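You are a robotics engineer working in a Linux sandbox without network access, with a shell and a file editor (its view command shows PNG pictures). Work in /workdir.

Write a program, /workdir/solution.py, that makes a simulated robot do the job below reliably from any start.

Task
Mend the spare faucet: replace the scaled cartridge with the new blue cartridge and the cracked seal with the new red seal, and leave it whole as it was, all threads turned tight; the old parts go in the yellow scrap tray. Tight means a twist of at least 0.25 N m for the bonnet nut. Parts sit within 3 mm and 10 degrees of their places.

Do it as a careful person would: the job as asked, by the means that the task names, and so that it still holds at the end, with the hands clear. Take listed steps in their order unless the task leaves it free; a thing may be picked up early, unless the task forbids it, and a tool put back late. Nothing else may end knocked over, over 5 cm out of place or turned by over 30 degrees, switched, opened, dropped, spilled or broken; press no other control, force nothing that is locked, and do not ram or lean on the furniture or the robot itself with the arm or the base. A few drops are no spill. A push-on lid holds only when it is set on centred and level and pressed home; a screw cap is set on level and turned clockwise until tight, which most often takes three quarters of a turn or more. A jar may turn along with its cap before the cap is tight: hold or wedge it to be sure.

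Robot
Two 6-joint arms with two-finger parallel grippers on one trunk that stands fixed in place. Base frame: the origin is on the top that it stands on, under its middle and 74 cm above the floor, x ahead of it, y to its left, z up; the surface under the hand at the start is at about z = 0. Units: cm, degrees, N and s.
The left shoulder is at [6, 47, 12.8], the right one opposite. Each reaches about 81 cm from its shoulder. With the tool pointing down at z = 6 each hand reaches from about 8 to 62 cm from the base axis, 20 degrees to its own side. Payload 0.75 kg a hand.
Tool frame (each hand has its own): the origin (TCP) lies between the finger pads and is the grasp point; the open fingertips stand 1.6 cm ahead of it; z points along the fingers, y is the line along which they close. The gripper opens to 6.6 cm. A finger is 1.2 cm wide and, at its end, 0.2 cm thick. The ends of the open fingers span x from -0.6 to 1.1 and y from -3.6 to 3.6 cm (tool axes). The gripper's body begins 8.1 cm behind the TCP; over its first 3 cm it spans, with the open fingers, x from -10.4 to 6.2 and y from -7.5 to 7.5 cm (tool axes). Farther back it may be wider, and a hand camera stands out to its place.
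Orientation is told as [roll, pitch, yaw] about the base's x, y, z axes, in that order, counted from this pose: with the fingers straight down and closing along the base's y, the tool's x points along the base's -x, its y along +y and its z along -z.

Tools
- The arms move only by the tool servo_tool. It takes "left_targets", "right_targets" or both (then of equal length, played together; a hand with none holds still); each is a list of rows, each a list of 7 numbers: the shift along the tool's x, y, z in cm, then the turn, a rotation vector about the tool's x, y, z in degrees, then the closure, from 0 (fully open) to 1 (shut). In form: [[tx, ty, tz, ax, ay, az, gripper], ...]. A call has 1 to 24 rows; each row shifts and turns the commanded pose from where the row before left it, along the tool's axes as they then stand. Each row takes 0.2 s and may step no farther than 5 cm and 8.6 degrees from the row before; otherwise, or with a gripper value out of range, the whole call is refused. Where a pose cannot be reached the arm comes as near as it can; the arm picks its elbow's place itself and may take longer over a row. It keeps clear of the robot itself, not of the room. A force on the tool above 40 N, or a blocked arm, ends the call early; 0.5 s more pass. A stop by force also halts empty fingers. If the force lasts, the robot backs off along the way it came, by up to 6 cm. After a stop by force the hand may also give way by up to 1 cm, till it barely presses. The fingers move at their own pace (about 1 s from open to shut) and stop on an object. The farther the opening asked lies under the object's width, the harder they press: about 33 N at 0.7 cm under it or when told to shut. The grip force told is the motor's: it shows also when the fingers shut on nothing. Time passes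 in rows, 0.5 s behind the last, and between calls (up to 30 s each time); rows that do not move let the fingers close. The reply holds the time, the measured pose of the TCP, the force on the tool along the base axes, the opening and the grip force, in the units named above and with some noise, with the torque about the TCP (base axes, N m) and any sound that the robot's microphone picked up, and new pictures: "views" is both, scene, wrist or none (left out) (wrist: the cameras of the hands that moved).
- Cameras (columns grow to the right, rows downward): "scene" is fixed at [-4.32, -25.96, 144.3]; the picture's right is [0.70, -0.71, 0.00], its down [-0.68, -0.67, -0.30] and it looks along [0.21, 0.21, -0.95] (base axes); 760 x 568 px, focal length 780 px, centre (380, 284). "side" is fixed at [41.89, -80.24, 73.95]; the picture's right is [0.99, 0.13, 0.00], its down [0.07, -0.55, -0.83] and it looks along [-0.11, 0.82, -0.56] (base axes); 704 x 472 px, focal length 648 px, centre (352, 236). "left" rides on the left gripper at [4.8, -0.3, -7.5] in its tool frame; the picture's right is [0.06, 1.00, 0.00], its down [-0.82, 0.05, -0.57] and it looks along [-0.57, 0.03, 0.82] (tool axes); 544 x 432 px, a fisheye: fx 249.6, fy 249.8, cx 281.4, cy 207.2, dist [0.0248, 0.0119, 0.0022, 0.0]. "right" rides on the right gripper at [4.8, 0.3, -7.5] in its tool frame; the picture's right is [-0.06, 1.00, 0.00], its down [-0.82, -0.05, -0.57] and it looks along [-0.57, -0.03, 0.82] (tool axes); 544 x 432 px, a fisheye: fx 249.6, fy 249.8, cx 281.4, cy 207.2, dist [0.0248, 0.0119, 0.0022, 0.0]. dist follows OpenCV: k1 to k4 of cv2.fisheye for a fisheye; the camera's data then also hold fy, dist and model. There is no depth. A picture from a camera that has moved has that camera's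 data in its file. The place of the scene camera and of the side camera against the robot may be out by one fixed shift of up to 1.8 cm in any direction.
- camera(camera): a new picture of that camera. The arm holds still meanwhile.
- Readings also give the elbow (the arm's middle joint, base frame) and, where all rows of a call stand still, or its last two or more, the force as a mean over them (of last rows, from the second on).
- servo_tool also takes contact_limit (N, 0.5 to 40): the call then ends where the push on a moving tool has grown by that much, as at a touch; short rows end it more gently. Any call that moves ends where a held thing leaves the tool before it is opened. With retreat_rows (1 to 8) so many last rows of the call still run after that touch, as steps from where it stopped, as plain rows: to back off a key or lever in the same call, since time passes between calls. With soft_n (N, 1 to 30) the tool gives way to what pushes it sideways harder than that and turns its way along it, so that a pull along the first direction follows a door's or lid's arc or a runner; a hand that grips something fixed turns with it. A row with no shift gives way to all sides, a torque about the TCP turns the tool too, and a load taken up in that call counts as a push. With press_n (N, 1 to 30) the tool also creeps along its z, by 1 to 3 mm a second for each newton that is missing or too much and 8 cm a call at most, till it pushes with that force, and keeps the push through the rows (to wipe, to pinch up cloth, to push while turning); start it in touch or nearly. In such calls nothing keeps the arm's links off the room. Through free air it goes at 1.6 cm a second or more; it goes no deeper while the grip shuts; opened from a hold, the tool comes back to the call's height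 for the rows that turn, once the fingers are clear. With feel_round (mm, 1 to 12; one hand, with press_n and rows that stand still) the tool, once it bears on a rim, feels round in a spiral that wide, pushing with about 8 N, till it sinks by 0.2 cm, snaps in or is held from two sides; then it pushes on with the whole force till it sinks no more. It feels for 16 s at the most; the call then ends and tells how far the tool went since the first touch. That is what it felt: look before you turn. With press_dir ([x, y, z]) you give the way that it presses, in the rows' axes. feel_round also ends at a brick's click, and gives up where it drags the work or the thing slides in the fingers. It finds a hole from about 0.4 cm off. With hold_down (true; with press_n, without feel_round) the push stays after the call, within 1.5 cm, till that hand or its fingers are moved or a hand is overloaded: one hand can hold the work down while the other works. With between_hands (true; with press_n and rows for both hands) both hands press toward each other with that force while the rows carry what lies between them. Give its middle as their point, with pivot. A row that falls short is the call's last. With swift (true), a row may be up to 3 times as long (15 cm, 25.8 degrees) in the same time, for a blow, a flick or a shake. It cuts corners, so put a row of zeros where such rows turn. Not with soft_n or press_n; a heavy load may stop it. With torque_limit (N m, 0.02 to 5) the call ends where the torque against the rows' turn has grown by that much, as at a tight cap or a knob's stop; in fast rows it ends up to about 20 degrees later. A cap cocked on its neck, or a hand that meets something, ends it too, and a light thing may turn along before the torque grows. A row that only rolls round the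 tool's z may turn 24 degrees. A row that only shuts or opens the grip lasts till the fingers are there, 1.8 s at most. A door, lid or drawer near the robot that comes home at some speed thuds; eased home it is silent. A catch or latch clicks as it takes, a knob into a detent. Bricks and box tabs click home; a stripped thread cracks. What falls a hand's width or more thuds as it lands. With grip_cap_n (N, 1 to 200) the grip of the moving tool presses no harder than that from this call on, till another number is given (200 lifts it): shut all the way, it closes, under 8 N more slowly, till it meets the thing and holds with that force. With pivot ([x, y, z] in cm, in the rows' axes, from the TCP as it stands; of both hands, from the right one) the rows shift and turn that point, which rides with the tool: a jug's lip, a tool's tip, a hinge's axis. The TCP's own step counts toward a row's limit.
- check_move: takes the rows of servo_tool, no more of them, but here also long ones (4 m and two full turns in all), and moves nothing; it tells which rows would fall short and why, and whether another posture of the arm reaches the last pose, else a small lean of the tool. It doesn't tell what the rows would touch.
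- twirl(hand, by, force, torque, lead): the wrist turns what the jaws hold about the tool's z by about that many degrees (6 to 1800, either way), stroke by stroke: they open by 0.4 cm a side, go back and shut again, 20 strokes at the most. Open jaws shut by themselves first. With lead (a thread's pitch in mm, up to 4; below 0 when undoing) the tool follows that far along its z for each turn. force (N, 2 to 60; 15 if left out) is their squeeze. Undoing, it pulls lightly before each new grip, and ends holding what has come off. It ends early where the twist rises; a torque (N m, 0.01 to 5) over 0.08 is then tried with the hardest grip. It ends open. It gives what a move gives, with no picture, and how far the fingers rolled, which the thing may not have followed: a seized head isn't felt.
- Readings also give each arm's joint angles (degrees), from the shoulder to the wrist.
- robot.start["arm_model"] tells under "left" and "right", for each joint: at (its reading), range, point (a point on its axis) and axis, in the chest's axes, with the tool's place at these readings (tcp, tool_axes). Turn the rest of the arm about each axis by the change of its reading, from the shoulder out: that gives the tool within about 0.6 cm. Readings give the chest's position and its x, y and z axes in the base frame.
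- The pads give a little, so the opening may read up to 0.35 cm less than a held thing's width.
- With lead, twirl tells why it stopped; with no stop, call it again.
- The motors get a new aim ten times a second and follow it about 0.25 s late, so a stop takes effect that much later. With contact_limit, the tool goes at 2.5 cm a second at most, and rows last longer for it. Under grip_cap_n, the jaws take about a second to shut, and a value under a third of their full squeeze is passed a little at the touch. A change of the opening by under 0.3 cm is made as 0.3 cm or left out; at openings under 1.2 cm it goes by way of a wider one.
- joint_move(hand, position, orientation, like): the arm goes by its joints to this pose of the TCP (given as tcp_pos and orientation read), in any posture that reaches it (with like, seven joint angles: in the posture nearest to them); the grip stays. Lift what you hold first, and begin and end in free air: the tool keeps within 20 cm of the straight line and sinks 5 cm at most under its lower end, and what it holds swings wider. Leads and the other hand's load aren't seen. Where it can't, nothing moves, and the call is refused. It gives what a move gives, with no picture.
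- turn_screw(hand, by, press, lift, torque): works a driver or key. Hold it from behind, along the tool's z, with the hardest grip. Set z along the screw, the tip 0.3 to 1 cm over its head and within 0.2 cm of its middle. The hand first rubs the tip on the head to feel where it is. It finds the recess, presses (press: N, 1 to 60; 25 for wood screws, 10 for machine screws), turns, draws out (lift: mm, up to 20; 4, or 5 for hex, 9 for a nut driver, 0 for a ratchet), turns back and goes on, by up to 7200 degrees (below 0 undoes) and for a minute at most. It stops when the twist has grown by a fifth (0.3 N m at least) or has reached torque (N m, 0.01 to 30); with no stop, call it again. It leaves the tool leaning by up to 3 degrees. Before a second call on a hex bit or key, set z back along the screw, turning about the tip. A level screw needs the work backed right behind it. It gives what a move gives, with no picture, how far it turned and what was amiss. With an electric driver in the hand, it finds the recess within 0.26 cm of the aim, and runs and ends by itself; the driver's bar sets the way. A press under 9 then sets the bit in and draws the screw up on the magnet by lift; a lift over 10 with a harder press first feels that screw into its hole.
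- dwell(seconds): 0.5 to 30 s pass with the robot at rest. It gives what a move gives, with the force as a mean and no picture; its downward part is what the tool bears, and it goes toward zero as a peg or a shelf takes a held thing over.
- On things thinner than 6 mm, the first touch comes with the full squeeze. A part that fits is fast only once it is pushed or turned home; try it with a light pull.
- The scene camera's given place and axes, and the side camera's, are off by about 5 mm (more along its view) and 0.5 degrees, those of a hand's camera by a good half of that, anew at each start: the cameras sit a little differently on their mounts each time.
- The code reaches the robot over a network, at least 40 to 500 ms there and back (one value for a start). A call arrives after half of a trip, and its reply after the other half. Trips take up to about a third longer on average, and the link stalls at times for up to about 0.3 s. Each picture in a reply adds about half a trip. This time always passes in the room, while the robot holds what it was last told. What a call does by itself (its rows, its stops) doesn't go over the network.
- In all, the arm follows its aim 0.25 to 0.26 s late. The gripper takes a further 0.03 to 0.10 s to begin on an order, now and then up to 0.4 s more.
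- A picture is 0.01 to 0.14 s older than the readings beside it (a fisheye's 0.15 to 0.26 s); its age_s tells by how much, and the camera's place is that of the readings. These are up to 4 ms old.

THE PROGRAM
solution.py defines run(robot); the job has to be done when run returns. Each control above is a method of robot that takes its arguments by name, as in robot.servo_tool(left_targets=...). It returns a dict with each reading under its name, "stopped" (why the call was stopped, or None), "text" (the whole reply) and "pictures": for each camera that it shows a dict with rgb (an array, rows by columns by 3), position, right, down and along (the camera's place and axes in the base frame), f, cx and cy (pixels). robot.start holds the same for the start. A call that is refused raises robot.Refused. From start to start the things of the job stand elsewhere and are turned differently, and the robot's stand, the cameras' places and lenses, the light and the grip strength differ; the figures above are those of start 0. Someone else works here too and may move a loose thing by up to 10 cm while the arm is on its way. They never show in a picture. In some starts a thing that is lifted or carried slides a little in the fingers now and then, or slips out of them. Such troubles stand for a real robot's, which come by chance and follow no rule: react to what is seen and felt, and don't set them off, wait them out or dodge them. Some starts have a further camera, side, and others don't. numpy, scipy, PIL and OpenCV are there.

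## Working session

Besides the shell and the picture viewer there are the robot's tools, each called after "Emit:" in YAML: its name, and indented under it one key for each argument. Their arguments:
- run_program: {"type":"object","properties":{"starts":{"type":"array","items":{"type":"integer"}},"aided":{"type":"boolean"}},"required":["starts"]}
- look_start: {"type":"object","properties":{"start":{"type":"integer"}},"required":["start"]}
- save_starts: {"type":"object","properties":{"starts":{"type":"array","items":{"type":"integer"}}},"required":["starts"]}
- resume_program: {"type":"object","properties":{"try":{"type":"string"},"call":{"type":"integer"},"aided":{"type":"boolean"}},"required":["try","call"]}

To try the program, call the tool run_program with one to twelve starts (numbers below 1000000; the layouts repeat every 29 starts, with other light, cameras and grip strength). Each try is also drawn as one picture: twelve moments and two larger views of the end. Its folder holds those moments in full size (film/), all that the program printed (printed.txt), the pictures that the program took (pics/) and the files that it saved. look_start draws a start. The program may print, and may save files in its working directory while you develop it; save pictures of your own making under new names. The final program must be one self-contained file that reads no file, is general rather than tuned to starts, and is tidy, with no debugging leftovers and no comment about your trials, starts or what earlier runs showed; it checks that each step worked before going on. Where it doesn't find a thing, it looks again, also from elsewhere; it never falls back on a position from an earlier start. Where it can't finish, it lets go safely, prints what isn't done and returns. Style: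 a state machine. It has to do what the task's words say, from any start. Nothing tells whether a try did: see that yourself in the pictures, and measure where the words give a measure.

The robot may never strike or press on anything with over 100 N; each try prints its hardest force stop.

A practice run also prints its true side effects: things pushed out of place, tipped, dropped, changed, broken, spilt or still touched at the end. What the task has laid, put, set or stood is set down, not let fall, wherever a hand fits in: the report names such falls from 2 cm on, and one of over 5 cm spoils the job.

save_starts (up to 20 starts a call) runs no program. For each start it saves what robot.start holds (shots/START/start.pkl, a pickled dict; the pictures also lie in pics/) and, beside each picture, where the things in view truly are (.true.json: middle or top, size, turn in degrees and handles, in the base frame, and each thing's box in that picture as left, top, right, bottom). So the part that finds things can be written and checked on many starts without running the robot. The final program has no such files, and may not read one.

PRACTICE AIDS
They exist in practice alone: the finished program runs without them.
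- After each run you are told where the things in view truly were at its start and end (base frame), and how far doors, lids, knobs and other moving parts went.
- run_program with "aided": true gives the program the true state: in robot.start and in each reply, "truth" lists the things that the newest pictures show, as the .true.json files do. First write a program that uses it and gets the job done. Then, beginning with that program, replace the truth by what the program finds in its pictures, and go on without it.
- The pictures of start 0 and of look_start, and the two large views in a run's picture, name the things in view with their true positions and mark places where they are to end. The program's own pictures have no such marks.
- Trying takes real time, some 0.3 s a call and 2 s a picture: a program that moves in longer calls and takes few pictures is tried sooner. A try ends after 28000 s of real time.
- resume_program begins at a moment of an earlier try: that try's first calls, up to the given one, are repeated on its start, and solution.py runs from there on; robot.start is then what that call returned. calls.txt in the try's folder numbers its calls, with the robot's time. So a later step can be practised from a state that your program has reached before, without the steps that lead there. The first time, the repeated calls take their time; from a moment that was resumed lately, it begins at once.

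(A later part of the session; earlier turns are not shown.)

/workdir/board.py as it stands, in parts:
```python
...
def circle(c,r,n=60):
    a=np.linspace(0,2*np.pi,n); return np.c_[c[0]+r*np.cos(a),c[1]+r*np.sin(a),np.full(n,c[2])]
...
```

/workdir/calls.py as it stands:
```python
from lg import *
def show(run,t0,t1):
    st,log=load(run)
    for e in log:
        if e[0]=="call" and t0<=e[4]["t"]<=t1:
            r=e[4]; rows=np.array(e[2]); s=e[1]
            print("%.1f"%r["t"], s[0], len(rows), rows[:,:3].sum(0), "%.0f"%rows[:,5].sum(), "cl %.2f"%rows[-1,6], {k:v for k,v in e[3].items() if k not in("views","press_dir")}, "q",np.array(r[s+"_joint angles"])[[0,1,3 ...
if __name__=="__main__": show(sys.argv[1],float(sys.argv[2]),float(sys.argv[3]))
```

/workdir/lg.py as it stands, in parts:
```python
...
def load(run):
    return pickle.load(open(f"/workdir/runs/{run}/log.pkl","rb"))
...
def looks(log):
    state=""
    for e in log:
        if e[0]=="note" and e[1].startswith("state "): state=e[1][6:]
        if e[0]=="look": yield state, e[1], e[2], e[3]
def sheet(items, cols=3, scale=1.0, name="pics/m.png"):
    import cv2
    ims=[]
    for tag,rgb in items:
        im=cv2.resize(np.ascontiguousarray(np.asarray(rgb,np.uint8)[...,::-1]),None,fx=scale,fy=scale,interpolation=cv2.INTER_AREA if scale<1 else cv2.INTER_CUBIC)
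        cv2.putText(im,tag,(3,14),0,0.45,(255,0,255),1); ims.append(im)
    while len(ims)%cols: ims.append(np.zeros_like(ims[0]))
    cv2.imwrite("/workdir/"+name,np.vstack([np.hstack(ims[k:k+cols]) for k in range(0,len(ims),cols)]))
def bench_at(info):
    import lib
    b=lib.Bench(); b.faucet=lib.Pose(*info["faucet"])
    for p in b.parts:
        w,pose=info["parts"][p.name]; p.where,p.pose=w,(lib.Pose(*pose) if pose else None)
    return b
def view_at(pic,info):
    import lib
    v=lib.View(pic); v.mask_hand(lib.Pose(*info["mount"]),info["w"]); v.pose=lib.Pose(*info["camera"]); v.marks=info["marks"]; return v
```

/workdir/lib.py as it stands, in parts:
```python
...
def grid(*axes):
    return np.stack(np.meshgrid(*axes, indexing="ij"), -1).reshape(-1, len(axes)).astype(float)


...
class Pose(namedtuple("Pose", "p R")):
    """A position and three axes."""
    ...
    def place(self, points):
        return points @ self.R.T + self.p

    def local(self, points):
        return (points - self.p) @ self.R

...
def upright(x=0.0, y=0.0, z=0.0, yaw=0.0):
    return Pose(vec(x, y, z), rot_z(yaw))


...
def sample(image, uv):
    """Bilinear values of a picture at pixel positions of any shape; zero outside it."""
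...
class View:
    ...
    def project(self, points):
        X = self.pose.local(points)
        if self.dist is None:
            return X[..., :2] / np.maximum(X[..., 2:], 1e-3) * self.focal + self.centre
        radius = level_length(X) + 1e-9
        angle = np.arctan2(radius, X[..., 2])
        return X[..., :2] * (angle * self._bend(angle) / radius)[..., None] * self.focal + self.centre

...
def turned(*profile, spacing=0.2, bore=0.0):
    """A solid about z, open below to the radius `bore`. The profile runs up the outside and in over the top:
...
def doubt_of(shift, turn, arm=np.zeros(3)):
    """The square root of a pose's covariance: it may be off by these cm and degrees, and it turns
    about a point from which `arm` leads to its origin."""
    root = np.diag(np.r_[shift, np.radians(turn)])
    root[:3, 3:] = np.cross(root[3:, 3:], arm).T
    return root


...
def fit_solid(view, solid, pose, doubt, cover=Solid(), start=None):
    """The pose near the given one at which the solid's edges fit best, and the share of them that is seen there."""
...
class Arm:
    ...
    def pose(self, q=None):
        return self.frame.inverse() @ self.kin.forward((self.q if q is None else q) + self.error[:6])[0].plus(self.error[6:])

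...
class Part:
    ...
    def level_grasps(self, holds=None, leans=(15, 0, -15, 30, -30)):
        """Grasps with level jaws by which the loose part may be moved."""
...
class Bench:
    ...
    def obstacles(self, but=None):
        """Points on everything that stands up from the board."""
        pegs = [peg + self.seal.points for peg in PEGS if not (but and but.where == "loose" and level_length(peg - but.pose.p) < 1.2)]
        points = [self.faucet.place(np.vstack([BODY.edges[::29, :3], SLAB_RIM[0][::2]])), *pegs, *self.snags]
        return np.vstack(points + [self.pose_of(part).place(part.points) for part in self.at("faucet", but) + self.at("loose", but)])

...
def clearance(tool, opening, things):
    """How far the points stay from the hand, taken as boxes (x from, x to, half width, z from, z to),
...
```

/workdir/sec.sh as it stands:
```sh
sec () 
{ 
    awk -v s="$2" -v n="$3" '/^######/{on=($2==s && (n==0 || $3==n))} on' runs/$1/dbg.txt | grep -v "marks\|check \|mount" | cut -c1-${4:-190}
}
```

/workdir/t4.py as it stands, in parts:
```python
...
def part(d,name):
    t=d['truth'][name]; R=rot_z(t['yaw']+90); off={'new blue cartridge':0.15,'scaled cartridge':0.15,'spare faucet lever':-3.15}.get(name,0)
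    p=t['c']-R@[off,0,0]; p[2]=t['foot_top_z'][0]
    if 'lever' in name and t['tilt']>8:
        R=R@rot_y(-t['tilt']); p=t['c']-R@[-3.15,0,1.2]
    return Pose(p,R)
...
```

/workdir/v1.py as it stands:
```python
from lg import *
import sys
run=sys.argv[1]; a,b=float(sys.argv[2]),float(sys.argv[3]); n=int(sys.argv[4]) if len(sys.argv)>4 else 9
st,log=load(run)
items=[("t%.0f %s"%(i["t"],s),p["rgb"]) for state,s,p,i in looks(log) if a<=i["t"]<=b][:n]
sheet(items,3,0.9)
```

View /workdir/pics/m.png

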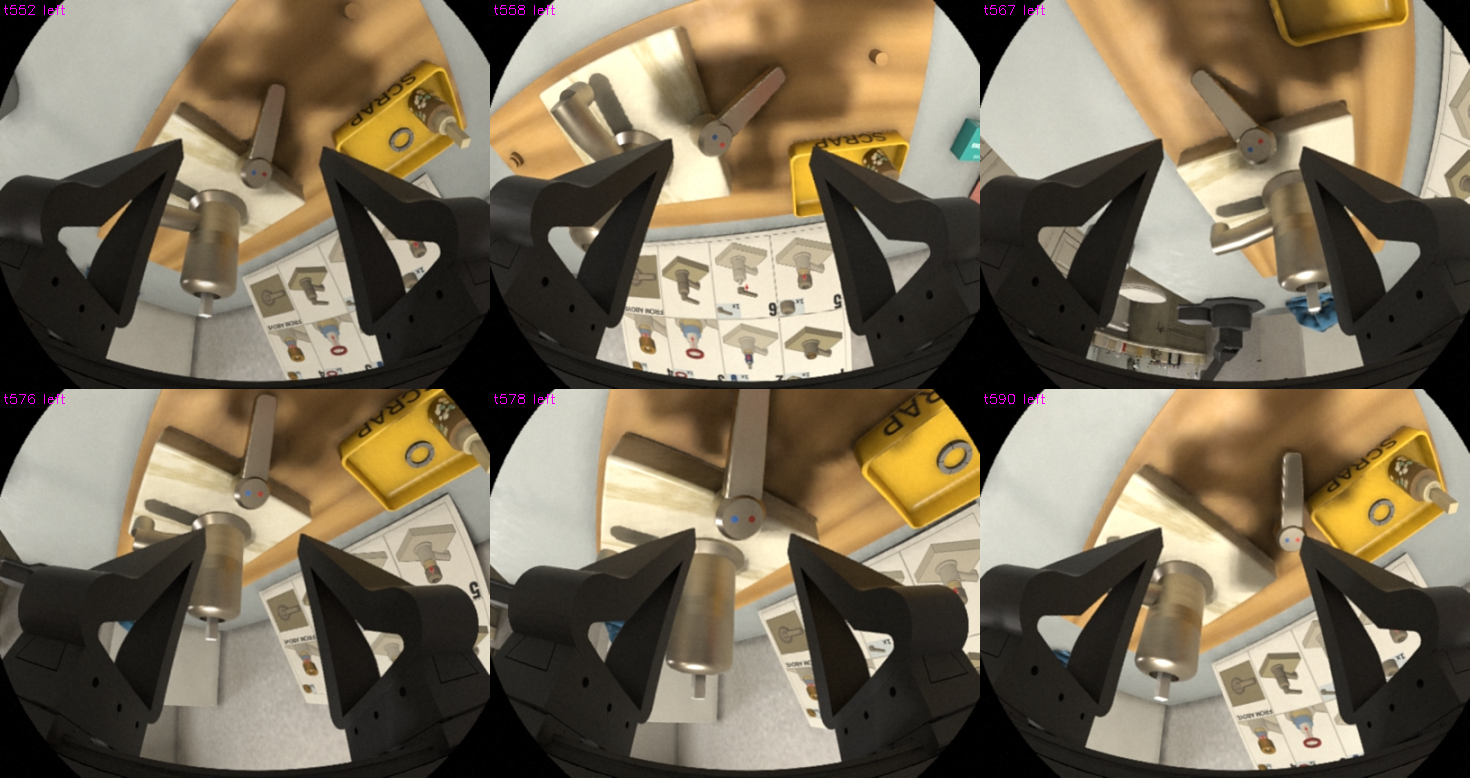

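```bash
cd /workdir; cat src/b_solids.py; cat > t40.py <<'E'
from lg import *
import lib as L
st,log=load('019_start304')
ls=[i for s,sd,p,i in looks(log) if i['t']>592][0:3]
b=bench_at(ls[-1]); part=b.lever; part.where='loose'; print(part.pose.p,part.pose.yaw,part.pose.tilt, part.opening)
things=b.obstacles(part)
for g in part.level_grasps():
    tool=part.pose@g
    print(part.pose.local(tool.place(part.pad)), 'h%d lean%d'%(tool.yaw,180-tool.tilt), g.opening, [round(L.clearance(tool,o,things),2) for o in (g.opening,g.width+.6)])
E
python3 t40.py
```

```text
# ---------------------------------------------------------------- solids and their edges

class Solid:
    """A rigid shape. Each row of `edges` is a point, its tangent, the normals of the two faces that meet
    there and 1 for a crease; `bulk` holds tests that tell which points lie inside."""

    def __init__(self, edges=np.zeros((0, 13)), bulk=()):
        self.edges, self.bulk = edges, list(bulk)

    def __add__(self, other):
        return Solid(np.vstack([self.edges, other.edges]), self.bulk + other.bulk)

    def moved(self, pose):
        edges = self.edges.copy()
        edges[:, :12] = (edges[:, :12].reshape(-1, 3) @ pose.R.T).reshape(-1, 12)
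        edges[:, :3] += pose.p
        return Solid(edges, [lambda X, test=test: test(pose.local(X)) for test in self.bulk])

    def hides(self, points, eye):
        ray = (eye - points)[:, None]
        X = points[:, None] + np.hstack([unit(ray) * (0.12 * 1.33 ** np.arange(12))[:, None], ray * np.linspace(0.2, 0.8, 10)[:, None]])
        return np.any([np.zeros(len(X), bool)] + [test(X).any(1) for test in self.bulk], 0)

    def outline(self, eye):
        """The rows of `edges` that show from `eye`."""
        ray = eye - self.edges[:, :3]
        one, other = (ray * self.edges[:, 6:9]).sum(1) > 0, (ray * self.edges[:, 9:12]).sum(1) > 0
        rows = self.edges[(one != other) | (one & (self.edges[:, 12] > 0))]
        return rows[~self.hides(rows[:, :3], eye)]


def turned(*profile, spacing=0.2, bore=0.0):
    """A solid about z, open below to the radius `bore`. The profile runs up the outside and in over the top:
    (radius, height, crease)."""
    r, z, crease = np.array(profile, float).T
    faces = np.vstack([[0, -1], unit(np.c_[np.diff(z), -np.diff(r)])])
    angle = np.arange(48) * np.pi / 24

    def ring(radial, axial, by=0.0):
        return np.c_[radial * np.cos(angle + by), radial * np.sin(angle + by), np.full(48, axial)]

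    rows = [np.c_[ring(bore, z[0]), ring(1, 0, np.pi / 2), ring(0, -1), ring(0, -1), np.ones(48)]] if bore else []
    for k in range(len(r) - 1):
        rim = np.c_[ring(r[k], z[k]), ring(1, 0, np.pi / 2), ring(*faces[k]), ring(*faces[k + 1]), np.full(48, crease[k])]
        rows.append(rim[::1 if r[k] > 1.15 else 2])
        count = round((z[k + 1] - z[k]) / spacing) if r[k + 1] > 0 else 0
        for t in (np.arange(count) + 0.5) / max(count, 1):
            rows.append(np.c_[ring(r[k] + t * (r[k + 1] - r[k]), z[k] + t * (z[k + 1] - z[k])),
                              ring(-faces[k + 1, 1], faces[k + 1, 0]), ring(*faces[k + 1], -np.pi / 48),
                              ring(*faces[k + 1], np.pi / 48), np.zeros(48)])
    top = z.argmax() + 1
    return Solid(np.vstack(rows), [lambda X: level_length(X) < np.interp(X[..., 2], z[:top], r[:top], 0, 0) - 0.04])


def block(x0, x1, y0, y1, z0, z1, spacing=0.2):
    middle, half = vec(x0 + x1, y0 + y1, z0 + z1) / 2, vec(x1 - x0, y1 - y0, z1 - z0) / 2
    axes, rows = np.eye(3), []
    for k in range(3):
        count = max(round(2 * half[k] / spacing), 1)
        for t in (2 * np.arange(count) + 1) / count - 1:
            rows += [[*middle + half * (t * axes[k] + a + b), *axes[k], *a, *b, 1]
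                     for a in (axes[k - 1], -axes[k - 1]) for b in (axes[k - 2], -axes[k - 2])]
    return Solid(np.array(rows), [lambda X: (np.abs(X - middle) < half - 0.04).all(-1)])


def narrowed(solid, share, taper=0.0):
    """The solid with this share of its width along y, and by `taper` more for each cm along x."""
    def scale(X):
        return 1 + (share - 1 + taper * X[..., :1]) * [0, 1, 0]

    edges = np.c_[solid.edges[:, :3] * scale(solid.edges), solid.edges[:, 3:]]
    return Solid(edges, [lambda X, test=test: test(X / np.maximum(scale(X), 0.1)) for test in solid.bulk])


def doubt_of(shift, turn, arm=np.zeros(3)):
    """The square root of a pose's covariance: it may be off by these cm and degrees, and it turns
    about a point from which `arm` leads to its origin."""
    root = np.diag(np.r_[shift, np.radians(turn)])
    root[:3, 3:] = np.cross(root[3:, 3:], arm).T
    return root


def seen_edges(view, solid, pose, cover):
    """The solid's edge points that show in the view, one to a cell and counted from its origin, and their tangents."""
    rows = solid.outline(pose.local(view.pose.p))
    rows = rows[np.sort(np.unique(view.project(pose.place(rows[:, :3])) // view.cell @ [1, 1j], return_index=True)[1])]
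    points = pose.place(rows[:, :3])
    clear = (sample(view.clear, view.project(points)) > 0.5) & ~cover.hides(points, view.pose.p)
    return points[clear] - pose.p, rows[clear, 3:6] @ pose.R.T


DRAWS = np.vstack([np.zeros(6), np.random.RandomState(0).randn(3000, 6)])


def doubled(along):
    """The grain of edges that run along these directions in a picture."""
    along = unit(along)
    return np.stack([along[..., 1] ** 2 - along[..., 0] ** 2, -2 * along[..., 0] * along[..., 1]], -1)


def sweep_solid(view, solid, stances, spots, count):
    """Roughly tries each stance at each spot; returns so many of the best poses."""
    grain, scores = cv2.GaussianBlur(view.grain, (0, 0), 130 / np.linalg.norm(view.pose.p - spots.mean(0))), []
    for stance in stances:
        rows = solid.outline(stance.local(view.pose.p - spots.mean(0)))
        rows = rows[np.linspace(0, len(rows) - 1, 50).astype(int)]
        points = spots[:, None] + stance.place(rows[:, :3])
        uv = view.project(points)
        scores.append((sample(grain, uv) * doubled(view.project(points + 0.01 * rows[:, 3:6] @ stance.R.T) - uv)).sum((1, 2)))
    return [stances[k // len(spots)].plus(spots[k % len(spots)]) for k in np.argsort(-np.ravel(scores))[:count]]


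def scan_solid(view, solid, pose, doubt, cover=Solid(), count=2000):
    """Tries poses within the doubt; returns the one whose edges best run along the picture's, and how well."""
    points, tangents = seen_edges(view, solid, pose, cover)
    if len(points) < 20:
        return pose, 0.0
    pick = np.linspace(0, len(points) - 1, min(len(points), 140)).astype(int)
    uv, slope = view.slope(pose.p + points[pick])
    across = doubled(np.einsum("nij,nj->ni", slope, tangents[pick]))
    slope = np.concatenate([slope, np.cross(points[pick, None], slope)], -1).reshape(-1, 6) @ doubt
    draws = 1.2 * DRAWS[:count]
    for narrow in (0.3, 0.1, 0.0):
        moved = uv + (draws @ slope.T).reshape(len(draws), -1, 2)
        score = np.einsum("knc,nc->k", sample(view.grain, moved), across) / (len(pick) + 10)
        best = np.argsort(0.004 * (draws ** 2).sum(1) - score)[:count // 100]
        draws = (draws[best, None] + narrow * DRAWS[:30]).reshape(-1, 6)
    return pose.changed(doubt @ draws[0]), float(score[best[0]])


def fit_solid(view, solid, pose, doubt, cover=Solid(), start=None):
    """The pose near the given one at which the solid's edges fit best, and the share of them that is seen there."""
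    given, prior = pose, np.linalg.inv(doubt @ doubt.T)
    pose = start or scan_solid(view, solid, pose, doubt, cover)[0]
    for reach in (3.5, 2.5, 1.8, 1.5):
        points, tangents = seen_edges(view, solid, pose, cover)
        if len(points) < 20:
            return given, 0.0
        uv, normal, gain = view.edge_frame(points + pose.p, tangents, np.cross(tangents, view.pose.p - pose.p))
        steps = np.arange(-reach - 1.5, reach + 1.6, 0.5)
        colour = profiles(view.crisp, uv, normal, steps)
        rise = np.linalg.norm(colour[:, 2:] - colour[:, :-2], axis=-1)
        left, here, right = rise[:, :-2], rise[:, 1:-1], rise[:, 2:]
        peaks = (here >= left) * (here > right) * here / (here + 3 * view.noise)
        best = np.arange(len(uv)), (peaks * np.exp(-0.5 * (steps[2:-2] / reach) ** 2)).argmax(1)
        found = steps[2:-2][best[1]] + 0.25 * np.clip((right - left)[best] / ((2 * here - left - right)[best] + 1e-6), -1, 1)
        trust = np.clip(2.5 * peaks[best] - 0.6, 0, 1)
        J, change, step = np.c_[gain, np.cross(points, gain)], pose.change_from(given), np.zeros(6)
        for _ in range(4):
            miss = found - J @ step
            weight = 0.3 * trust / (1 + (miss / (0.6 * reach)) ** 2) ** 2
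            step = np.linalg.solve(J.T @ (J * weight[:, None]) + prior, J.T @ (weight * found) - prior @ change)
        pose = pose.changed(step)
    return pose, float((trust * (np.abs(miss) < 0.8)).sum() / (len(miss) + 10))


# Each shape stands on its origin. The cartridge's lug points along x, the spout and the lever's handle against it.
NUT = turned((2.27, 0, 1), (2.27, 2.7, 1), (1.14, 2.7, 1), (1.14, 0, 0), bore=1.93)
DOME = turned((2.64, 0, 1), (2.64, 3.42, 0), (1.81, 4.21, 0), (1.24, 4.21, 1), (1.24, 0, 0), bore=2.4)
SEAL = turned((1.51, 0, 1), (1.51, 0.4, 1), (1.03, 0.4, 1), (1.03, 0, 0))
LEVER = (turned((1.48, 0, 1), (1.48, 2.1, 0), (1.21, 2.4, 1), (0, 2.4, 0)) + block(-0.45, 0.45, -0.45, 0.45, 0, 0.02)
         + narrowed(block(-7.8, -0.9, -1.07, 1.07, 1.54, 2.17), 1, 0.043))
CARTRIDGE = (turned((1.51, 0, 1), (1.51, 3.79, 1), (0, 3.79, 0)) + turned((0.96, 3.79, 1), (0.96, 4.93, 1), (0, 4.93, 0))
             + block(-0.45, 0.45, -0.45, 0.45, 4.93, 7.5, spacing=0.11))
LUG = block(1.4, 1.81, -0.28, 0.28, 2.05, 3.04, spacing=0.1)
BODY = (turned((3.39, 3.7, 1), (3.39, 4.0, 1), (0, 4.0, 0)) + turned((2.64, 4.0, 1), (2.64, 9.89, 1), (0, 9.89, 0))
        + turned((1.86, 9.89, 1), (1.86, 11.27, 1), (1.56, 11.27, 1), (1.56, 0, 0))
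        + turned((1.15, 2.0, 0), (1.15, 9.02, 1), (0, 9.02, 0)).moved(Pose(vec(0, 0, 6.56), rot_y(-79.2))))
TRAY = block(-4.9, 4.9, -6.37, 6.37, 0, 2.5)
[ 4.61 11.2   1.01] -41.56472531067372 11.078848899597295 4.36
[-0.   0.   1.3] h-41 lean14 4.36 [np.float64(0.0), np.float64(0.0)]
[ 0.  -0.   1.3] h-221 lean15 4.36 [np.float64(0.0), np.float64(0.0)]
[ 0.  -0.   1.3] h-41 lean0 4.36 [np.float64(0.0), np.float64(0.0)]
[ 0.  -0.   1.3] h-221 lean0 4.36 [np.float64(0.0), np.float64(0.0)]
[ 0.  -0.   1.3] h-41 lean14 4.36 [np.float64(0.0), np.float64(0.0)]
[ 0.  -0.   1.3] h-221 lean15 4.36 [np.float64(0.0), np.float64(0.0)]
[-0.  -0.   1.3] h-41 lean29 4.36 [np.float64(0.0), np.float64(0.0)]
[-0.  -0.   1.3] h-221 lean30 4.36 [np.float64(0.0), np.float64(0.0)]
[-0.  -0.   1.3] h-41 lean30 4.36 [np.float64(-0.45), np.float64(-0.45)]
[ 0.  -0.   1.3] h-221 lean30 4.36 [np.float64(0.0), np.float64(0.0)]
[-2.8   0.    1.85] h-41 lean14 2.9880000000000004 [np.float64(0.0), np.float64(0.0)]
[-2.8  -0.    1.85] h-221 lean15 2.9880000000000004 [np.float64(0.0), np.float64(0.0)]
[-2.8  -0.    1.85] h-41 lean0 2.9880000000000004 [np.float64(0.0), np.float64(0.0)]
[-2.8  -0.    1.85] h-221 lean0 2.9880000000000004 [np.float64(0.0), np.float64(0.0)]
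[-2.8  -0.    1.85] h-41 lean14 2.9880000000000004 [np.float64(0.0), np.float64(0.0)]
[-2.8  -0.    1.85] h-221 lean15 2.9880000000000004 [np.float64(0.0), np.float64(0.0)]
[-2.8   0.    1.85] h-41 lean29 2.9880000000000004 [np.float64(0.0), np.float64(0.0)]
[-2.8   0.    1.85] h-221 lean30 2.9880000000000004 [np.float64(0.0), np.float64(0.0)]
[-2.8  -0.    1.85] h-41 lean30 2.9880000000000004 [np.float64(0.0), np.float64(0.0)]
[-2.8  -0.    1.85] h-221 lean30 2.9880000000000004 [np.float64(0.0), np.float64(0.0)]
[-4.5  -0.    1.85] h-41 lean14 2.835 [np.float64(0.0), np.float64(0.0)]
[-4.5  -0.    1.85] h-221 lean15 2.835 [np.float64(0.0), np.float64(0.0)]
[-4.5  -0.    1.85] h-41 lean0 2.835 [np.float64(0.0), np.float64(0.0)]
[-4.5  -0.    1.85] h-221 lean0 2.835 [np.float64(0.0), np.float64(0.0)]
[-4.5  -0.    1.85] h-41 lean14 2.835 [np.float64(0.0), np.float64(0.0)]
[-4.5  -0.    1.85] h-221 lean15 2.835 [np.float64(0.0), np.float64(0.0)]
[-4.5  -0.    1.85] h-41 lean29 2.835 [np.float64(0.0), np.float64(0.0)]
[-4.5  -0.    1.85] h-221 lean30 2.835 [np.float64(0.0), np.float64(0.0)]
[-4.5  -0.    1.85] h-41 lean30 2.835 [np.float64(0.0), np.float64(0.0)]
[-4.5  -0.    1.85] h-221 lean30 2.835 [np.float64(0.11), np.float64(0.11)]
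```

```bash
cd /workdir; . ./sec.sh; sec 019_start290 lever_off 2 170;  sec 019_start290 lever_off 3 170; python3 calls.py 019_start290 100 135 2>/dev/null | tail -12 | cut -c1-200
```

```text
###### lever_off 2 t 16.7 #9
== find lever t 18.2 #10 l [-0.63 15.13 15.73] h-10 l30 w 4.1 F [1.5, -0.1, 0.8] -0.07
  chose 0 of 45 room 9.2 twist 0
  SEARCH lever 4 1 0.51 [ 0.26 10.96  2.37] -221/175 1 T [-2.34 13.21  0.7 ] 138/178
  chose 1 of 45 room 1.5 twist 40
  SEARCH lever 4 2 0.63 [ 0.6  10.75  1.76] -221/176 1 T [-2.34 13.21  0.7 ] 138/178
  chose 2 of 6 room 1.5 twist 2
  loose lever 0.69 [2.45 8.96 3.3 ] -222/177 moved [-0.04 -0.05  0.15] T [-2.34 13.21  0.7 ] 138/178
  loose lever 0.69 [2.37 8.98 3.37] -222/178 moved [-0.07  0.02  0.07] T [-2.34 13.21  0.7 ] 138/178
  settle [-0.23  0.24 -0.26] [-0.18  0.34 -0.06]
  settle [-0.29  0.17 -0.28] [0.76 0.37 0.  ]
  settle [-0.14 -0.03 -0.26] [0.1  0.05 0.37]
  settle [-0.14 -0.03 -0.28] [ 0.45 -0.3   0.06]
  settled [-0.14 -0.03 -0.28]
== seized lever t 44.9 #23 l [-1.81 13.69  2.92] h-42 l31 w 1.71 F [-1.2, 5.1, 8.1] -0.09
  held lever 0.50 [ 2.53  9.03 12.72] tilt 178.9 slid [-0.07  0.03 -0.03] T [-2.1  13.25 10.  ] 137/178
  chose 91 of 672 room 1.6 twist 44
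  held lever 0.59 [-5.03 19.55  9.28] tilt 88.2 slid [-0.    0.   -0.01] T [-9.48 17.75  7.1 ] -129/87
  settle [ 0.    0.08 -0.07] [0.21 0.11 0.16]
  settled [ 0.    0.08 -0.07]
  sink [ 0.02 -0.01  0.09]
  sink [ 0.24  0.06 -0.33]
  sink [ 0.2   0.06 -0.32]
== down lever t 60.2 #31 l [-8.92 22.5   6.82] h50 l72 w 1.71 F [2.0, -0.5, -6.5] 0.17
  loose lever 0.15 [-4.98 19.4   2.32] -136/87 moved [ 0.44  0.03 -0.03] T [-5.8  24.12  0.2 ] 31/90
== find lever t 63.1 #33 l [-7.21 27.16  8.56] h50 l72 w 4.41 F [-1.5, -1.7, -5.5] 0.18
  chose 0 of 45 room 9.5 twist 0
  SEARCH lever 4 1 0.52 [-8.15 21.96  2.3 ] -246/108 1 T [-5.8  24.12  0.2 ] 31/90
  chose 1 of 45 room 9.9 twist 43
  SEARCH lever 4 2 0.49 [-8.45 21.8   2.03] 29/90 0 T [-5.8  24.12  0.2 ] 31/90
  chose 0 of 45 room 9.4 twist 77
  SEARCH lever 4 3 0.51 [-8.42 21.89  2.07] 32/90 0 T [-5.8  24.12  0.2 ] 31/90
  chose 2 of 6 room 2.4 twist 43
  loose lever 0.74 [-5.74 20.35  2.19] 34/90 moved [ 0.13 -0.16 -0.1 ] T [-5.8  24.12  0.2 ] 31/90
  loose lever 0.58 [-5.87 20.43  2.13] 21/89 moved [-0.13  0.08 -0.06] T [-5.8  24.12  0.2 ] 31/90
  settle [ 0.25 -0.09 -0.07] [-0.32 -0.59 -0.22]
  settle [-0.1   0.1  -0.09] [-0.14  0.64  0.24]
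  settled [-0.1   0.1  -0.09]
== seized lever t 100.0 #46 l [-10.43  24.87   2.78] h-59 l29 w 0.84 F [-2.1, 2.4, 0.7] -0.01
  held lever 0.52 [-5.96 20.33 11.19] tilt 90.8 slid [0.18 0.04 0.26] T [-6.25 24.45  9.3 ] 36/91
  chose 88 of 657 room 1.7 twist 45
  held lever 0.47 [-6.8  19.61  8.92] tilt 45.1 slid [-0.1  -0.03 -0.22] T [-5.42 18.46  8.3 ] -38/46
  settle [0.05 0.06 0.06] [ 0.07 -0.51 -0.38]
  settled [0.05 0.06 0.06]
  sink [-0.15  0.    0.07]
  sink [-0.01 -0.    0.08]
== down lever t 112.5 #52 l [-8.53 22.15  7.1 ] h50 l73 w 0.84 F [1.8, 0.5, 2.3] -0.03
  loose lever 0.07 [-6.36 19.11  2.07] -42/46 moved [ 0.56 -0.24  0.16] T [-7.47 20.85 -0.4 ] -65/11
== find lever t 115.7 #54 l [-6.76 26.6   8.58] h51 l73 w 4.33 F [-6.4, -2.8, 2.9] 0.18
  chose 0 of 45 room 9.5 twist 0
  SEARCH lever 4 1 0.62 [-8.59 23.28  2.11] -65/11 0 T [-7.47 20.85 -0.4 ] -65/11
  chose 0 of 1 room 0.2 twist 43
  loose lever 0.66 [-7.4  20.77  1.  ] -65/11 moved [ 0.05 -0.02 -0.09] T [-7.47 20.85 -0.4 ] -65/11
  loose lever 0.64 [-7.37 20.8   1.05] -66/11 moved [0.03 0.03 0.05] T [-7.47 20.85 -0.4 ] -65/11
   TEXT #60 ['stopped in row 3 (left hand): the force on the tool passed its limit at 49 N (the readings are from after the stop); the commanded pose is now the measured 
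TROUBLE lever_off the left hand was held up on its way
###### lever_off 3 t 130.1 #60
== find lever t 130.1 #60 l [-7.64 21.67  4.1 ] h-64 l31 w 4.37 F [-5.1, 1.1, 2.9] 0.18
  chose 0 of 45 room 9.9 twist 0
  SEARCH lever 4 1 0.63 [-8.61 23.24  2.12] -66/11 0 T [-7.47 20.85 -0.4 ] -65/11
103.7 l 15 [-4.3   0.56 -8.44] -0 cl 1.00 {} q [ 18.1 -39.3 149.6  23.5  50.5 -57.2] [-10.74  24.81  11.9 ] w 0.84 [0.9, 0.7, -5.9] 0.14 
108.6 l 18 [-2.47 -4.96 -1.04] -88 cl 1.00 {} q [ -5.3   1.2 135.4  57.2  94.7 -11.2] [-8.43 22.25 14.66] w 0.84 [-6.2, -0.5, -0.9] 0.02 
110.3 l 4 [-3.74  4.7   2.37] -0 cl 1.00 {} q [ -5.   14.1 137.3  57.6  88.7 -23.1] [-8.6  22.08  8.41] w 0.84 [1.9, 1.5, 3.3] -0.19 
111.4 l 2 [-0.75  0.32 -0.19] 1 cl 1.00 {'contact_limit': 22} q [ -5.   15.9 136.7  57.3  88.2 -24.9] [-8.4  22.15  7.69] w 0.84 [-5.2, -0.3, 3.0] 0.03 
112.5 l 2 [0.01 0.61 0.42] -1 cl 1.00 {'contact_limit': 22} q [ -5.   16.7 137.   57.3  87.3 -25.9] [-8.53 22.15  7.1 ] w 0.84 [1.8, 0.5, 2.3] -0.03 
114.0 l 1 [0. 0. 0.] 0 cl 0.34 {} q [ -5.   16.8 137.2  57.4  87.3 -26.4] [-8.63 22.13  7.07] w 4.33 [2.1, 0.8, 2.9] -0.15 
115.7 l 5 [-0.04 -0.11 -5.29] 0 cl 0.34 {} q [-13.2  17.  131.5  50.3  94.2 -24. ] [-6.79 26.62  8.59] w 4.33 [-6.4, -2.8, 2.9] 0.18 
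120.3 l 18 [ 0.72 -3.33  0.11] 47 cl 0.00 {} q [ 40.2 -23.2 132.4  -2.3  61.4  -0.7] [-9.05 21.05 13.24] w 6.61 [5.6, -3.9, 2.3] 0.01 
126.8 l 8 [3.85 1.77 1.4 ] 26 cl 0.34 {} q [ 11.  -33.3 149.4  32.6  50.7 -76. ] [-9.31 25.02 10.89] w 4.41 [5.7, -2.4, 1.5] -0.16 
128.5 l 4 [ 0.35 -0.11  6.24] 0 cl 0.34 {} q [ 19.2 -20.3 152.6  41.   34.2 -82.1] [-8.17 22.46  5.64] w 4.41 [3.0, 1.2, 4.3] -0.14 
130.1 l 3 [-0.14  0.12  2.87] -0 cl 0.34 {} q [ 20.6 -15.4 152.8  47.7  29.9 -87.4] [-7.64 21.67  4.1 ] w 4.37 [-5.1, 1.1, 2.9] 0.18 stopped in row 3 (left hand): the force on the tool passed its limi
133.0 l 10 [ -1.01   0.06 -10.16] -30 cl 0.00 {} q [ 35.2 -29.7 136.6  -2.2  63.4  -1. ] [-10.1   24.46  13.49] w 6.61 [0.7, 0.6, -5.1] 0.01 
```

```bash
cd /workdir; . ./sec.sh; sec 019_start303 dome_off 0 170; sec 019_start294 scrap_cartridge 2 170; sec 019_start294 scrap_cartridge 3 170
```

```text
###### dome_off 1 t 31.8 #19
  faucet 0.59 [-0.01 -0.13] -0.1 shift [ 0.02  0.02 -0.03] T [0. 0.] 0
  faucet 0.53 [ 0.   -0.16] -0.0 shift [-0.03  0.02 -0.01] T [0. 0.] 0
  settle [-0.05 -0.03 -0.2 ] [-0.29  0.11  0.37]
  settle [ 0.02 -0.03 -0.  ] [-0.04 -0.08 -0.03]
  settled [ 0.02 -0.03 -0.  ]
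== seized dome t 40.2 #24 r [-0.08 -0.21 13.19] h55 l19 w 5.18 F [-3.9, -5.6, 2.1] -0.02
   TEXT #25 ['heard: pop', 'stopped in row 5 (right hand): the held thing left the tool; the commanded pose is now the measured one']
TROUBLE dome_off the dome slipped from the hand
###### dome_off 2 t 42.2 #25
== find dome t 43.8 #26 r [ 0.03 -0.15 16.82] h55 l20 w 6.54 F [-0.5, -2.5, -2.3] -0.02
  faucet 0.39 [ 0.01 -0.16] -0.1 shift [ 0.01  0.05 -0.04] T [0. 0.] 0
  gauge dome 0.67 [-0.02 -0.02  9.98] tilt 0.2 T [ 0.  0. 10.] 0/0
  faucet 0.59 [ 0.01 -0.12] -0.2 shift [ 0.01  0.03 -0.03] T [0. 0.] 0
  faucet 0.53 [-0.   -0.15] -0.0 shift [-0.01  0.02 -0.02] T [0. 0.] 0
  settle [-0.01 -0.1  -0.08] [-0.14 -0.03  0.18]
  settled [-0.01 -0.1  -0.08]
== seized dome t 51.3 #31 r [ 0.02  0.03 13.35] h55 l20 w 5.18 F [-1.1, -1.0, 4.4] 0.02
  held dome 0.65 [-0.06 -0.19 17.66] tilt 0.5 slid [ 0.07 -0.01 -0.13] T [-0.1  0.  17.7] 0/0
== pulled off t 54.5 #32 r [ 0.03 -0.04 21.  ] h55 l20 w 5.18 F [1.2, 1.3, -5.3] 0.0
  chose 899 of 1004 room 2.3 twist 0
  held dome 0.64 [ 11.93 -25.02   7.38] tilt 1.3 slid [ 0.01 -0.   -0.01] T [ 12.  -25.    7.4] -33/1
  settle [-0.05 -0.19 -0.18] [-0.06 -0.04  0.15]
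  settled [-0.05 -0.19 -0.18]
  sink [-0.03 -0.13 -0.09]
  sink [-0.02 -0.07 -0.17]
  sink [-0.05 -0.08 -0.37]
== down dome t 63.5 #39 r [ 12.32 -25.27   4.2 ] h22 l20 w 5.18 F [4.1, -0.1, -6.6] -0.05
  loose dome 0.67 [ 12.13 -25.38   0.88] -34/0 moved [-0.01 -0.02  0.01] T [ 12.2 -25.3   0.9] -33/0
###### scrap_cartridge 2 t 213.8 #124
== find scaled cartridge t 214.8 #125 l [ 4.55 15.93 20.69] h-47 l12 w 2.21 F [-1.0, 0.5, -5.0] -0.01
  chose 0 of 45 room 9.9 twist 0
  SEARCH scaled cartridge 4 1 0.19 [ 6.96 16.98  3.77] -1/43 1 T [ 9.34 18.96  0.5 ] 107/83
  chose 0 of 45 room 9.9 twist 47
  SEARCH scaled cartridge 18 1 0.27 [18.05 19.68  1.81] 83/92 1 T [ 9.34 18.96  0.5 ] 107/83
  chose 1 of 45 room 9.9 twist 12
  SEARCH scaled cartridge 18 1 0.43 [ 9.41 16.85  3.67] -61/50 1 T [ 9.34 18.96  0.5 ] 107/83
  chose 0 of 45 room 9.7 twist 0
  SEARCH scaled cartridge 4 1 0.56 [ 9.73 17.43  3.18] -81/86 1 T [ 9.34 18.96  0.5 ] 107/83
  chose 1 of 45 room 9.9 twist 40
  SEARCH scaled cartridge 4 2 0.62 [ 9.65 17.43  3.18] -82/86 1 T [ 9.34 18.96  0.5 ] 107/83
  chose 22 of 40 room 0.7 twist 52
  loose scaled cartridge 0.48 [ 9.89 15.42  2.83] -84/86 moved [-0.06 -0.04 -0.21] T [ 9.34 18.96  0.5 ] 107/83
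  loose scaled cartridge 0.44 [ 9.95 15.43  2.62] -83/85 moved [ 0.06  0.01 -0.21] T [ 9.34 18.96  0.5 ] 107/83
  settle [0.15 0.19 0.27] [ 0.28 -0.06 -0.21]
  settle [-0.01 -0.1  -0.12] [-0.41  0.65 -0.05]
  settled [-0.01 -0.1  -0.12]
== seized scaled cartridge t 241.6 #141 l [ 9.45 19.55  4.01] h-83 l1 w 2.73 F [8.6, -4.9, 0.1] 0.03
TROUBLE scrap_cartridge the scaled cartridge was missed
###### scrap_cartridge 3 t 245.1 #143
== find scaled cartridge t 245.1 #143 l [ 9.57 19.35  8.69] h-83 l0 w 3.04 F [1.3, -1.0, -4.6] 0.01
  chose 0 of 45 room 9.5 twist 0
  SEARCH scaled cartridge 4 1 0.42 [ 9.34 18.11  3.49] -79/67 1 T [ 9.24 18.96  0.5 ] 106/84
  chose 1 of 45 room 9.9 twist 40
  SEARCH scaled cartridge 4 2 0.62 [ 9.57 17.42  3.1 ] -83/84 1 T [ 9.24 18.96  0.5 ] 106/84
```

```bash
cd /workdir; python3 v1.py 019_start290 126 140 6; sed -n '/^\s*60\b/p' runs/019_start290/calls.txt | head -3; python3 - <<'E'
from lg import *
st,log=load('019_start290')
for e in log:
    if e[0]=='call' and 129<e[4]['t']<131: print(np.round(e[2],2), e[4]['text'])
E
```

```text
60 130.1 s servo_tool
[[-0.1   0.1   0.98  0.12 -0.01 -0.05  0.34]
 [-0.03  0.02  0.94  0.09 -0.05 -0.04  0.34]
 [-0.01 -0.    0.95  0.12 -0.03 -0.06  0.34]] t: 130.1
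left_tcp_pos: [26.7, 31.33, 3.95]
left_orientation: [0.3, -30.2, -68.6]
left_wrist_force: [-5.1, 1.1, 2.9]
left_ft_torque: [0.15, -0.24, 0.18]
left_width: 4.37
left_grip_force: 0.0
left_joint angles: [20.6, -15.4, 0.0, 152.8, 47.7, 29.9, -87.4]
left_elbow: [3.89, 47.78, 43.31]
right_tcp_pos: [30.11, -46.95, 32.48]
right_orientation: [-0.1, 0.8, 0.1]
right_wrist_force: [0.8, 0.2, 0.2]
right_ft_torque: [0.01, -0.02, -0.01]
right_width: 6.61
right_grip_force: 0.0
right_joint angles: [0.1, -18.9, 0.0, 90.8, -0.1, 109.0, 0.0]
right_elbow: [1.93, -47.01, 43.1]
left joints allow a turn about the tool's z of: [90.0, -260.0]
chest position: [0.01, 0.02, 12.8]
chest axes: [[1.0, -0.0001, 0.0], [0.0001, 1.0, 0.0001], [0.0, -0.0001, 1.0]]
stops so far: 1, the hardest at 49 N
stopped in row 3 (left hand): the force on the tool passed its limit at 49 N (the readings are from after the stop); the commanded pose is now the measured one
```

View /workdir/pics/m.png

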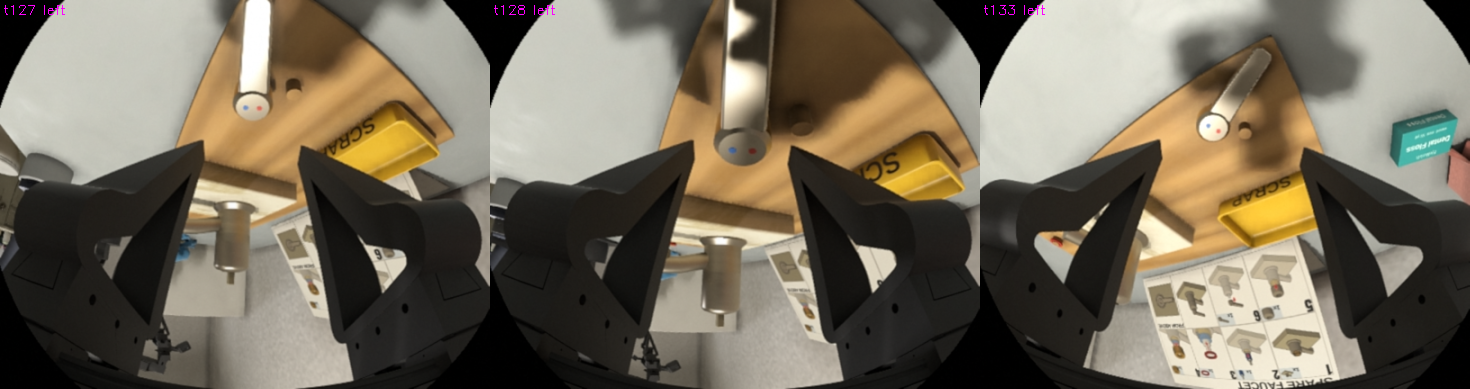

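```bash
cd /workdir; . ./sec.sh; sec 019_start290 lever_off 3 170 | tail -n +5; python3 calls.py 019_start290 135 165 2>/dev/null | cut -c1-200; python3 - <<'E'
import glob,pickle,numpy as np
from lg import *
# largest force readings in free moves against elbow angle
rows=[]
for r in glob.glob('runs/019_*')+glob.glob('runs/016_*'):
    try: st,log=load(r[5:])
    except Exception as e: continue
    for e in log:
        if e[0]=='call' and not set(e[3])-{'views'}:
            s=e[1]; q=e[4][s+'_joint angles']; rows.append((q[3],abs(q[5]),np.linalg.norm(e[4][s+'_wrist_force'])))
rows=np.array(rows)
for a in range(20,160,10):
    m=(rows[:,0]>=a)&(rows[:,0]<a+10)
    if m.any(): print(a,m.sum(),np.percentile(rows[m,2],[50,90,100]))
E
```

```text
140.1 l 11 [-22.62  -9.91  -2.15] 17 cl 0.00 {} q [52.4  3.3 91.6 -1.3 67.  -2.1] [-1.75  2.47 21.04] w 6.61 [-5.6, 7.5, -3.5] 0.01 
141.8 l 4 [ 0.22 -0.35  5.93] -1 cl 0.00 {} q [52.9  8.6 94.8 -1.7 57.9 -0.7] [-0.61  0.62 15.86] w 6.61 [1.0, -1.8, 4.1] 0.03 
143.3 l 3 [-0.02  0.2   2.65] 0 cl 0.00 {} q [52.4 11.  96.4 -0.9 53.4 -1.9] [ 0.06  0.08 13.4 ] w 6.61 [0.0, -1.5, 4.0] -0.05 
144.1 l 1 [-0.13 -0.14 -0.15] -0 cl 0.00 {} q [52.4 11.3 96.4 -0.6 53.6 -2.1] [-0.04  0.11 13.12] w 6.61 [-4.1, 5.7, 0.1] -0.01 
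145.9 l 1 [0. 0. 0.] 0 cl 1.00 {'grip_cap_n': 200} q [52.4 11.4 96.3 -0.6 53.9 -2.1] [-0.05  0.18 13.08] w 5.17 [-4.1, 5.8, 0.6] 0.02 
149.2 l 13 [-2.79  0.35 -8.25] -0 cl 1.00 {} q [52.3  8.4 86.2 -0.9 66.7 -1.5] [ 0.05  0.31 20.41] w 5.17 [0.4, -1.7, -6.1] 0.0 
152.4 l 9 [16.45  2.56  6.01] -3 cl 1.00 {} q [ 46.9 -10.6 127.9   0.   44.7  -3.3] [-6.02 12.69 10.85] w 5.17 [0.8, -0.7, 4.1] -0.04 
153.9 l 3 [ 1.87 -0.2   5.52] -0 cl 1.00 {} q [ 47.1  -3.9 133.9  -0.5  31.9  -2.7] [-5.95 12.89  5.  ] w 5.17 [0.9, 0.0, 4.0] 0.02 
154.9 l 2 [ 0.18 -0.12  0.63] 0 cl 1.00 {'contact_limit': 22} q [ 47.2  -3.  134.6   0.   30.1  -3.2] [-6.08 12.76  4.33] w 5.17 [0.6, -0.7, 4.2] -0.05 
156.0 l 2 [0.16 0.08 0.62] -0 cl 1.00 {'contact_limit': 22} q [ 47.2  -2.5 134.9   0.3  29.   -3. ] [-6.07 12.67  4.06] w 5.17 [-3.6, 3.9, 15.9] 0.0 
157.2 l 2 [-0.34  0.08 -0.26] 1 cl 1.00 {'contact_limit': 22} q [ 47.4  -2.5 134.9  -0.2  28.8  -2.9] [-6.03 12.63  4.06] w 5.17 [-3.3, 1.1, 6.2] 0.03 
158.1 l 1 [-0.68 -0.23 -0.73] -0 cl 1.00 {} q [ 47.5  -2.6 134.9  -0.3  28.9  -2.6] [-6.07 12.62  4.06] w 5.17 [1.3, -0.3, -7.6] 0.01 
159.1 l 1 [0. 0. 0.] 0 cl 0.00 {} q [ 47.5  -2.6 134.7  -0.1  29.   -3.1] [-6.05 12.52  4.16] w 6.57 [-1.4, 0.2, -6.0] -0.08 
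160.8 l 5 [ 0.11  0.23 -5.24] -0 cl 0.00 {} q [ 47.2 -12.5 134.1  -0.4  39.4  -2.8] [-7.22 14.01  8.97] w 6.57 [-0.7, -0.6, -6.8] -0.08 
163.7 l 10 [-17.66  -2.74  -3.79] 4 cl 0.10 {} q [52.2 11.9 84.4 -1.  69.8 -2. ] [ 0.08  0.31 18.33] w 5.97 [-6.9, 7.2, -4.5] -0.02 
20 15 [20.1  21.64 22.37]
30 42 [18.48 24.73 26.18]
40 89 [13.14 20.39 24.68]
50 604 [ 7.13 16.39 22.35]
60 793 [ 6.87 14.55 18.99]
70 572 [ 7.33 14.46 16.81]
80 743 [ 5.81 11.98 21.78]
90 424 [ 5.95 10.78 13.32]
100 234 [ 5.02  9.6  12.65]
110 321 [ 5.38  8.22 10.86]
120 329 [ 4.99  8.09 13.58]
130 207 [ 6.16  8.23 15.95]
140 89 [4.93 7.26 8.85]
150 20 [ 5.75 10.15 13.87]
```

```bash
cd /workdir; cat > t41.py <<'E'
from lg import *
import lib as L, cv2
st,log=load('019_start290'); items=[]
for state,s,p,i in looks(log):
    v=view_at(p,i)
    for peg in L.PEGS:
        c=np.array([*peg[:2],1.7]); d=np.linalg.norm(v.pose.p-c); uv=v.project(c)
        if d<16 and 40<uv[0]<500 and 40<uv[1]<390 and v.clear[int(uv[1]),int(uv[0])]>.5:
            im=np.asarray(p['rgb']); u,w=int(uv[0])-40,int(uv[1])-40; crop=cv2.resize(im[w:w+80,u:u+80],None,fx=4,fy=4,interpolation=cv2.INTER_CUBIC).copy()
            for z,col in((.9,(0,255,0)),(1.7,(0,0,255)),(2.5,(255,0,0))):
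                for q in v.project(np.array([[peg[0]+.7*np.cos(a),peg[1]+.7*np.sin(a),z] for a in np.arange(0,6.3,.4)])): cv2.circle(crop,(int((q[0]-u+.5)*4),int((q[1]-w+.5)*4)),1,col,-1)
            items.append(('t%d d%d y%d'%(i['t'],d,peg[1]),crop))
print(len(items)); sheet(items[::max(1,len(items)//8)][:8],4)
E
python3 t41.py
```

```text
6
```

View /workdir/pics/m.png

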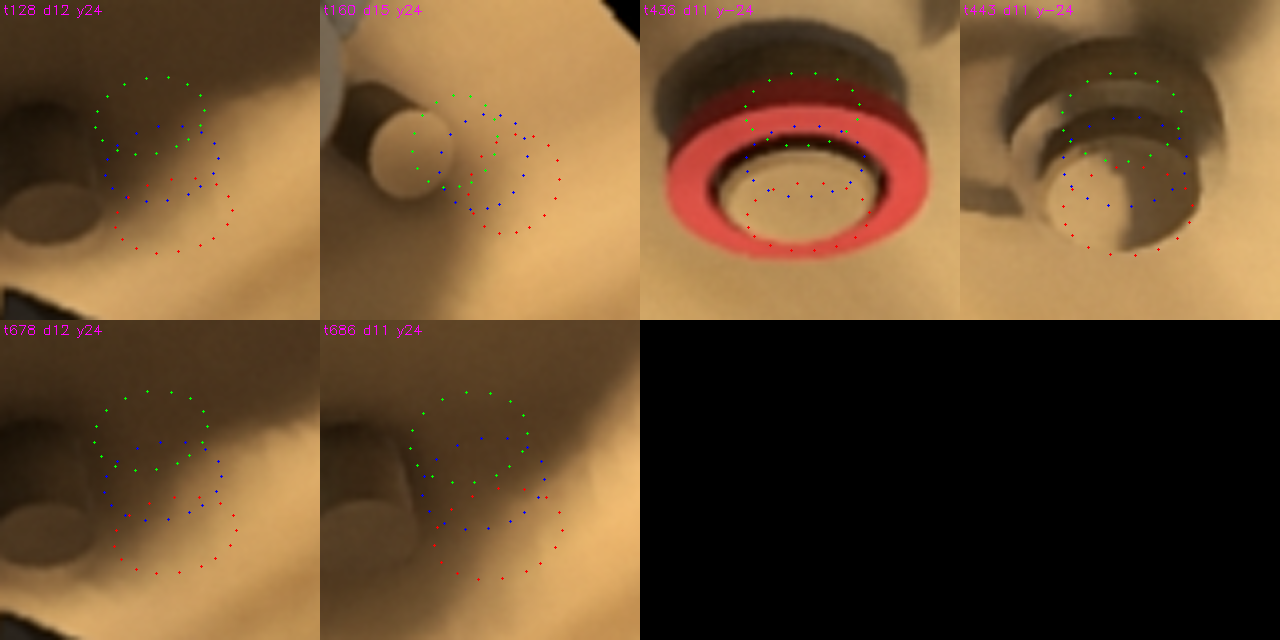

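```bash
cd /workdir; cat > t42.py <<'E'
from lg import *
import lib as L, cv2, glob
items=[]; out=[]
for r in ['019_start290','019_start304','019_start293','019_start300','019_start296','019_start310']:
  st,log=load(r)
  for state,s,p,i in looks(log):
    c=np.array([-5,23,1.7]); cam=L.Pose(*i['camera'])
    if np.linalg.norm(cam.p-c)>24 or i['marks'].sum()<30: continue
    v=view_at(p,i); uv=v.project(c)
    if 40<uv[0]<500 and 40<uv[1]<390 and v.clear[int(uv[1]),int(uv[0])]>.5:
        best=[]
        for rad in (.5,.6,.7):
          for h in (1.0,1.2,1.4,1.6):
            S=L.turned((rad,0,1),(rad,h,1),(0,h,0),spacing=.1)
            pose,share=L.fit_solid(v,S,L.upright(-5,23,.9),L.doubt_of([.7,.7,.03],[.1,.1,.1])); best.append((share,rad,h,pose.p))
        b=max(best,key=lambda b:b[0]); print(r,i['t'],'%.2f'%b[0],b[1:])
        # top-down rectified patch at z=2
        g=L.grid(np.arange(-14,16,.06),np.arange(14,30,.06),[.9]).reshape(500,-1,3)
        items.append(('%s t%d'%(r[-3:],i['t']),L.sample(v.rgb,v.project(g))))
sheet(items[::max(1,len(items)//5)][:5],5)
E
python3 t42.py | sort -k3 -n -r | head -20
```

```text
019_start290 133.0 0.71 (0.6, 1.2, array([-5.01, 22.83,  0.9 ]))
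019_start290 63.1 0.69 (0.6, 1.4, array([-4.95, 23.08,  0.9 ]))
019_start290 94.5 0.68 (0.6, 1.2, array([-5.07, 22.99,  0.9 ]))
019_start290 126.8 0.67 (0.6, 1.2, array([-4.95, 22.9 ,  0.9 ]))
019_start290 115.7 0.66 (0.6, 1.2, array([-5.05, 23.03,  0.9 ]))
019_start310 138.7 0.65 (0.6, 1.2, array([-5.6 , 22.94,  0.9 ]))
019_start304 558.1 0.65 (0.6, 1.2, array([-4.93, 22.91,  0.9 ]))
019_start290 74.4 0.64 (0.6, 1.4, array([-5.08, 22.84,  0.9 ]))
019_start290 84.2 0.63 (0.6, 1.4, array([-5.03, 22.91,  0.9 ]))
019_start293 235.3 0.62 (0.6, 1.4, array([-4.98, 22.86,  0.9 ]))
019_start290 676.8 0.62 (0.6, 1.2, array([-4.93, 22.86,  0.9 ]))
019_start293 419.7 0.60 (0.6, 1.0, array([-4.94, 22.86,  0.9 ]))
019_start290 67.8 0.56 (0.6, 1.4, array([-5.02, 22.86,  0.9 ]))
019_start290 103.7 0.56 (0.5, 1.2, array([-5.09, 22.97,  0.9 ]))
019_start310 328.3 0.55 (0.6, 1.0, array([-4.84, 23.04,  0.9 ]))
019_start300 343.0 0.55 (0.6, 1.2, array([-5.  , 22.88,  0.9 ]))
019_start290 28.0 0.54 (0.6, 1.4, array([-4.98, 22.86,  0.9 ]))
019_start304 343.2 0.51 (0.6, 1.0, array([-4.97, 22.85,  0.9 ]))
019_start310 147.0 0.45 (0.6, 1.0, array([-5.95, 23.12,  0.9 ]))
019_start300 158.9 0.43 (0.6, 1.0, array([-5.67, 23.05,  0.9 ]))
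```

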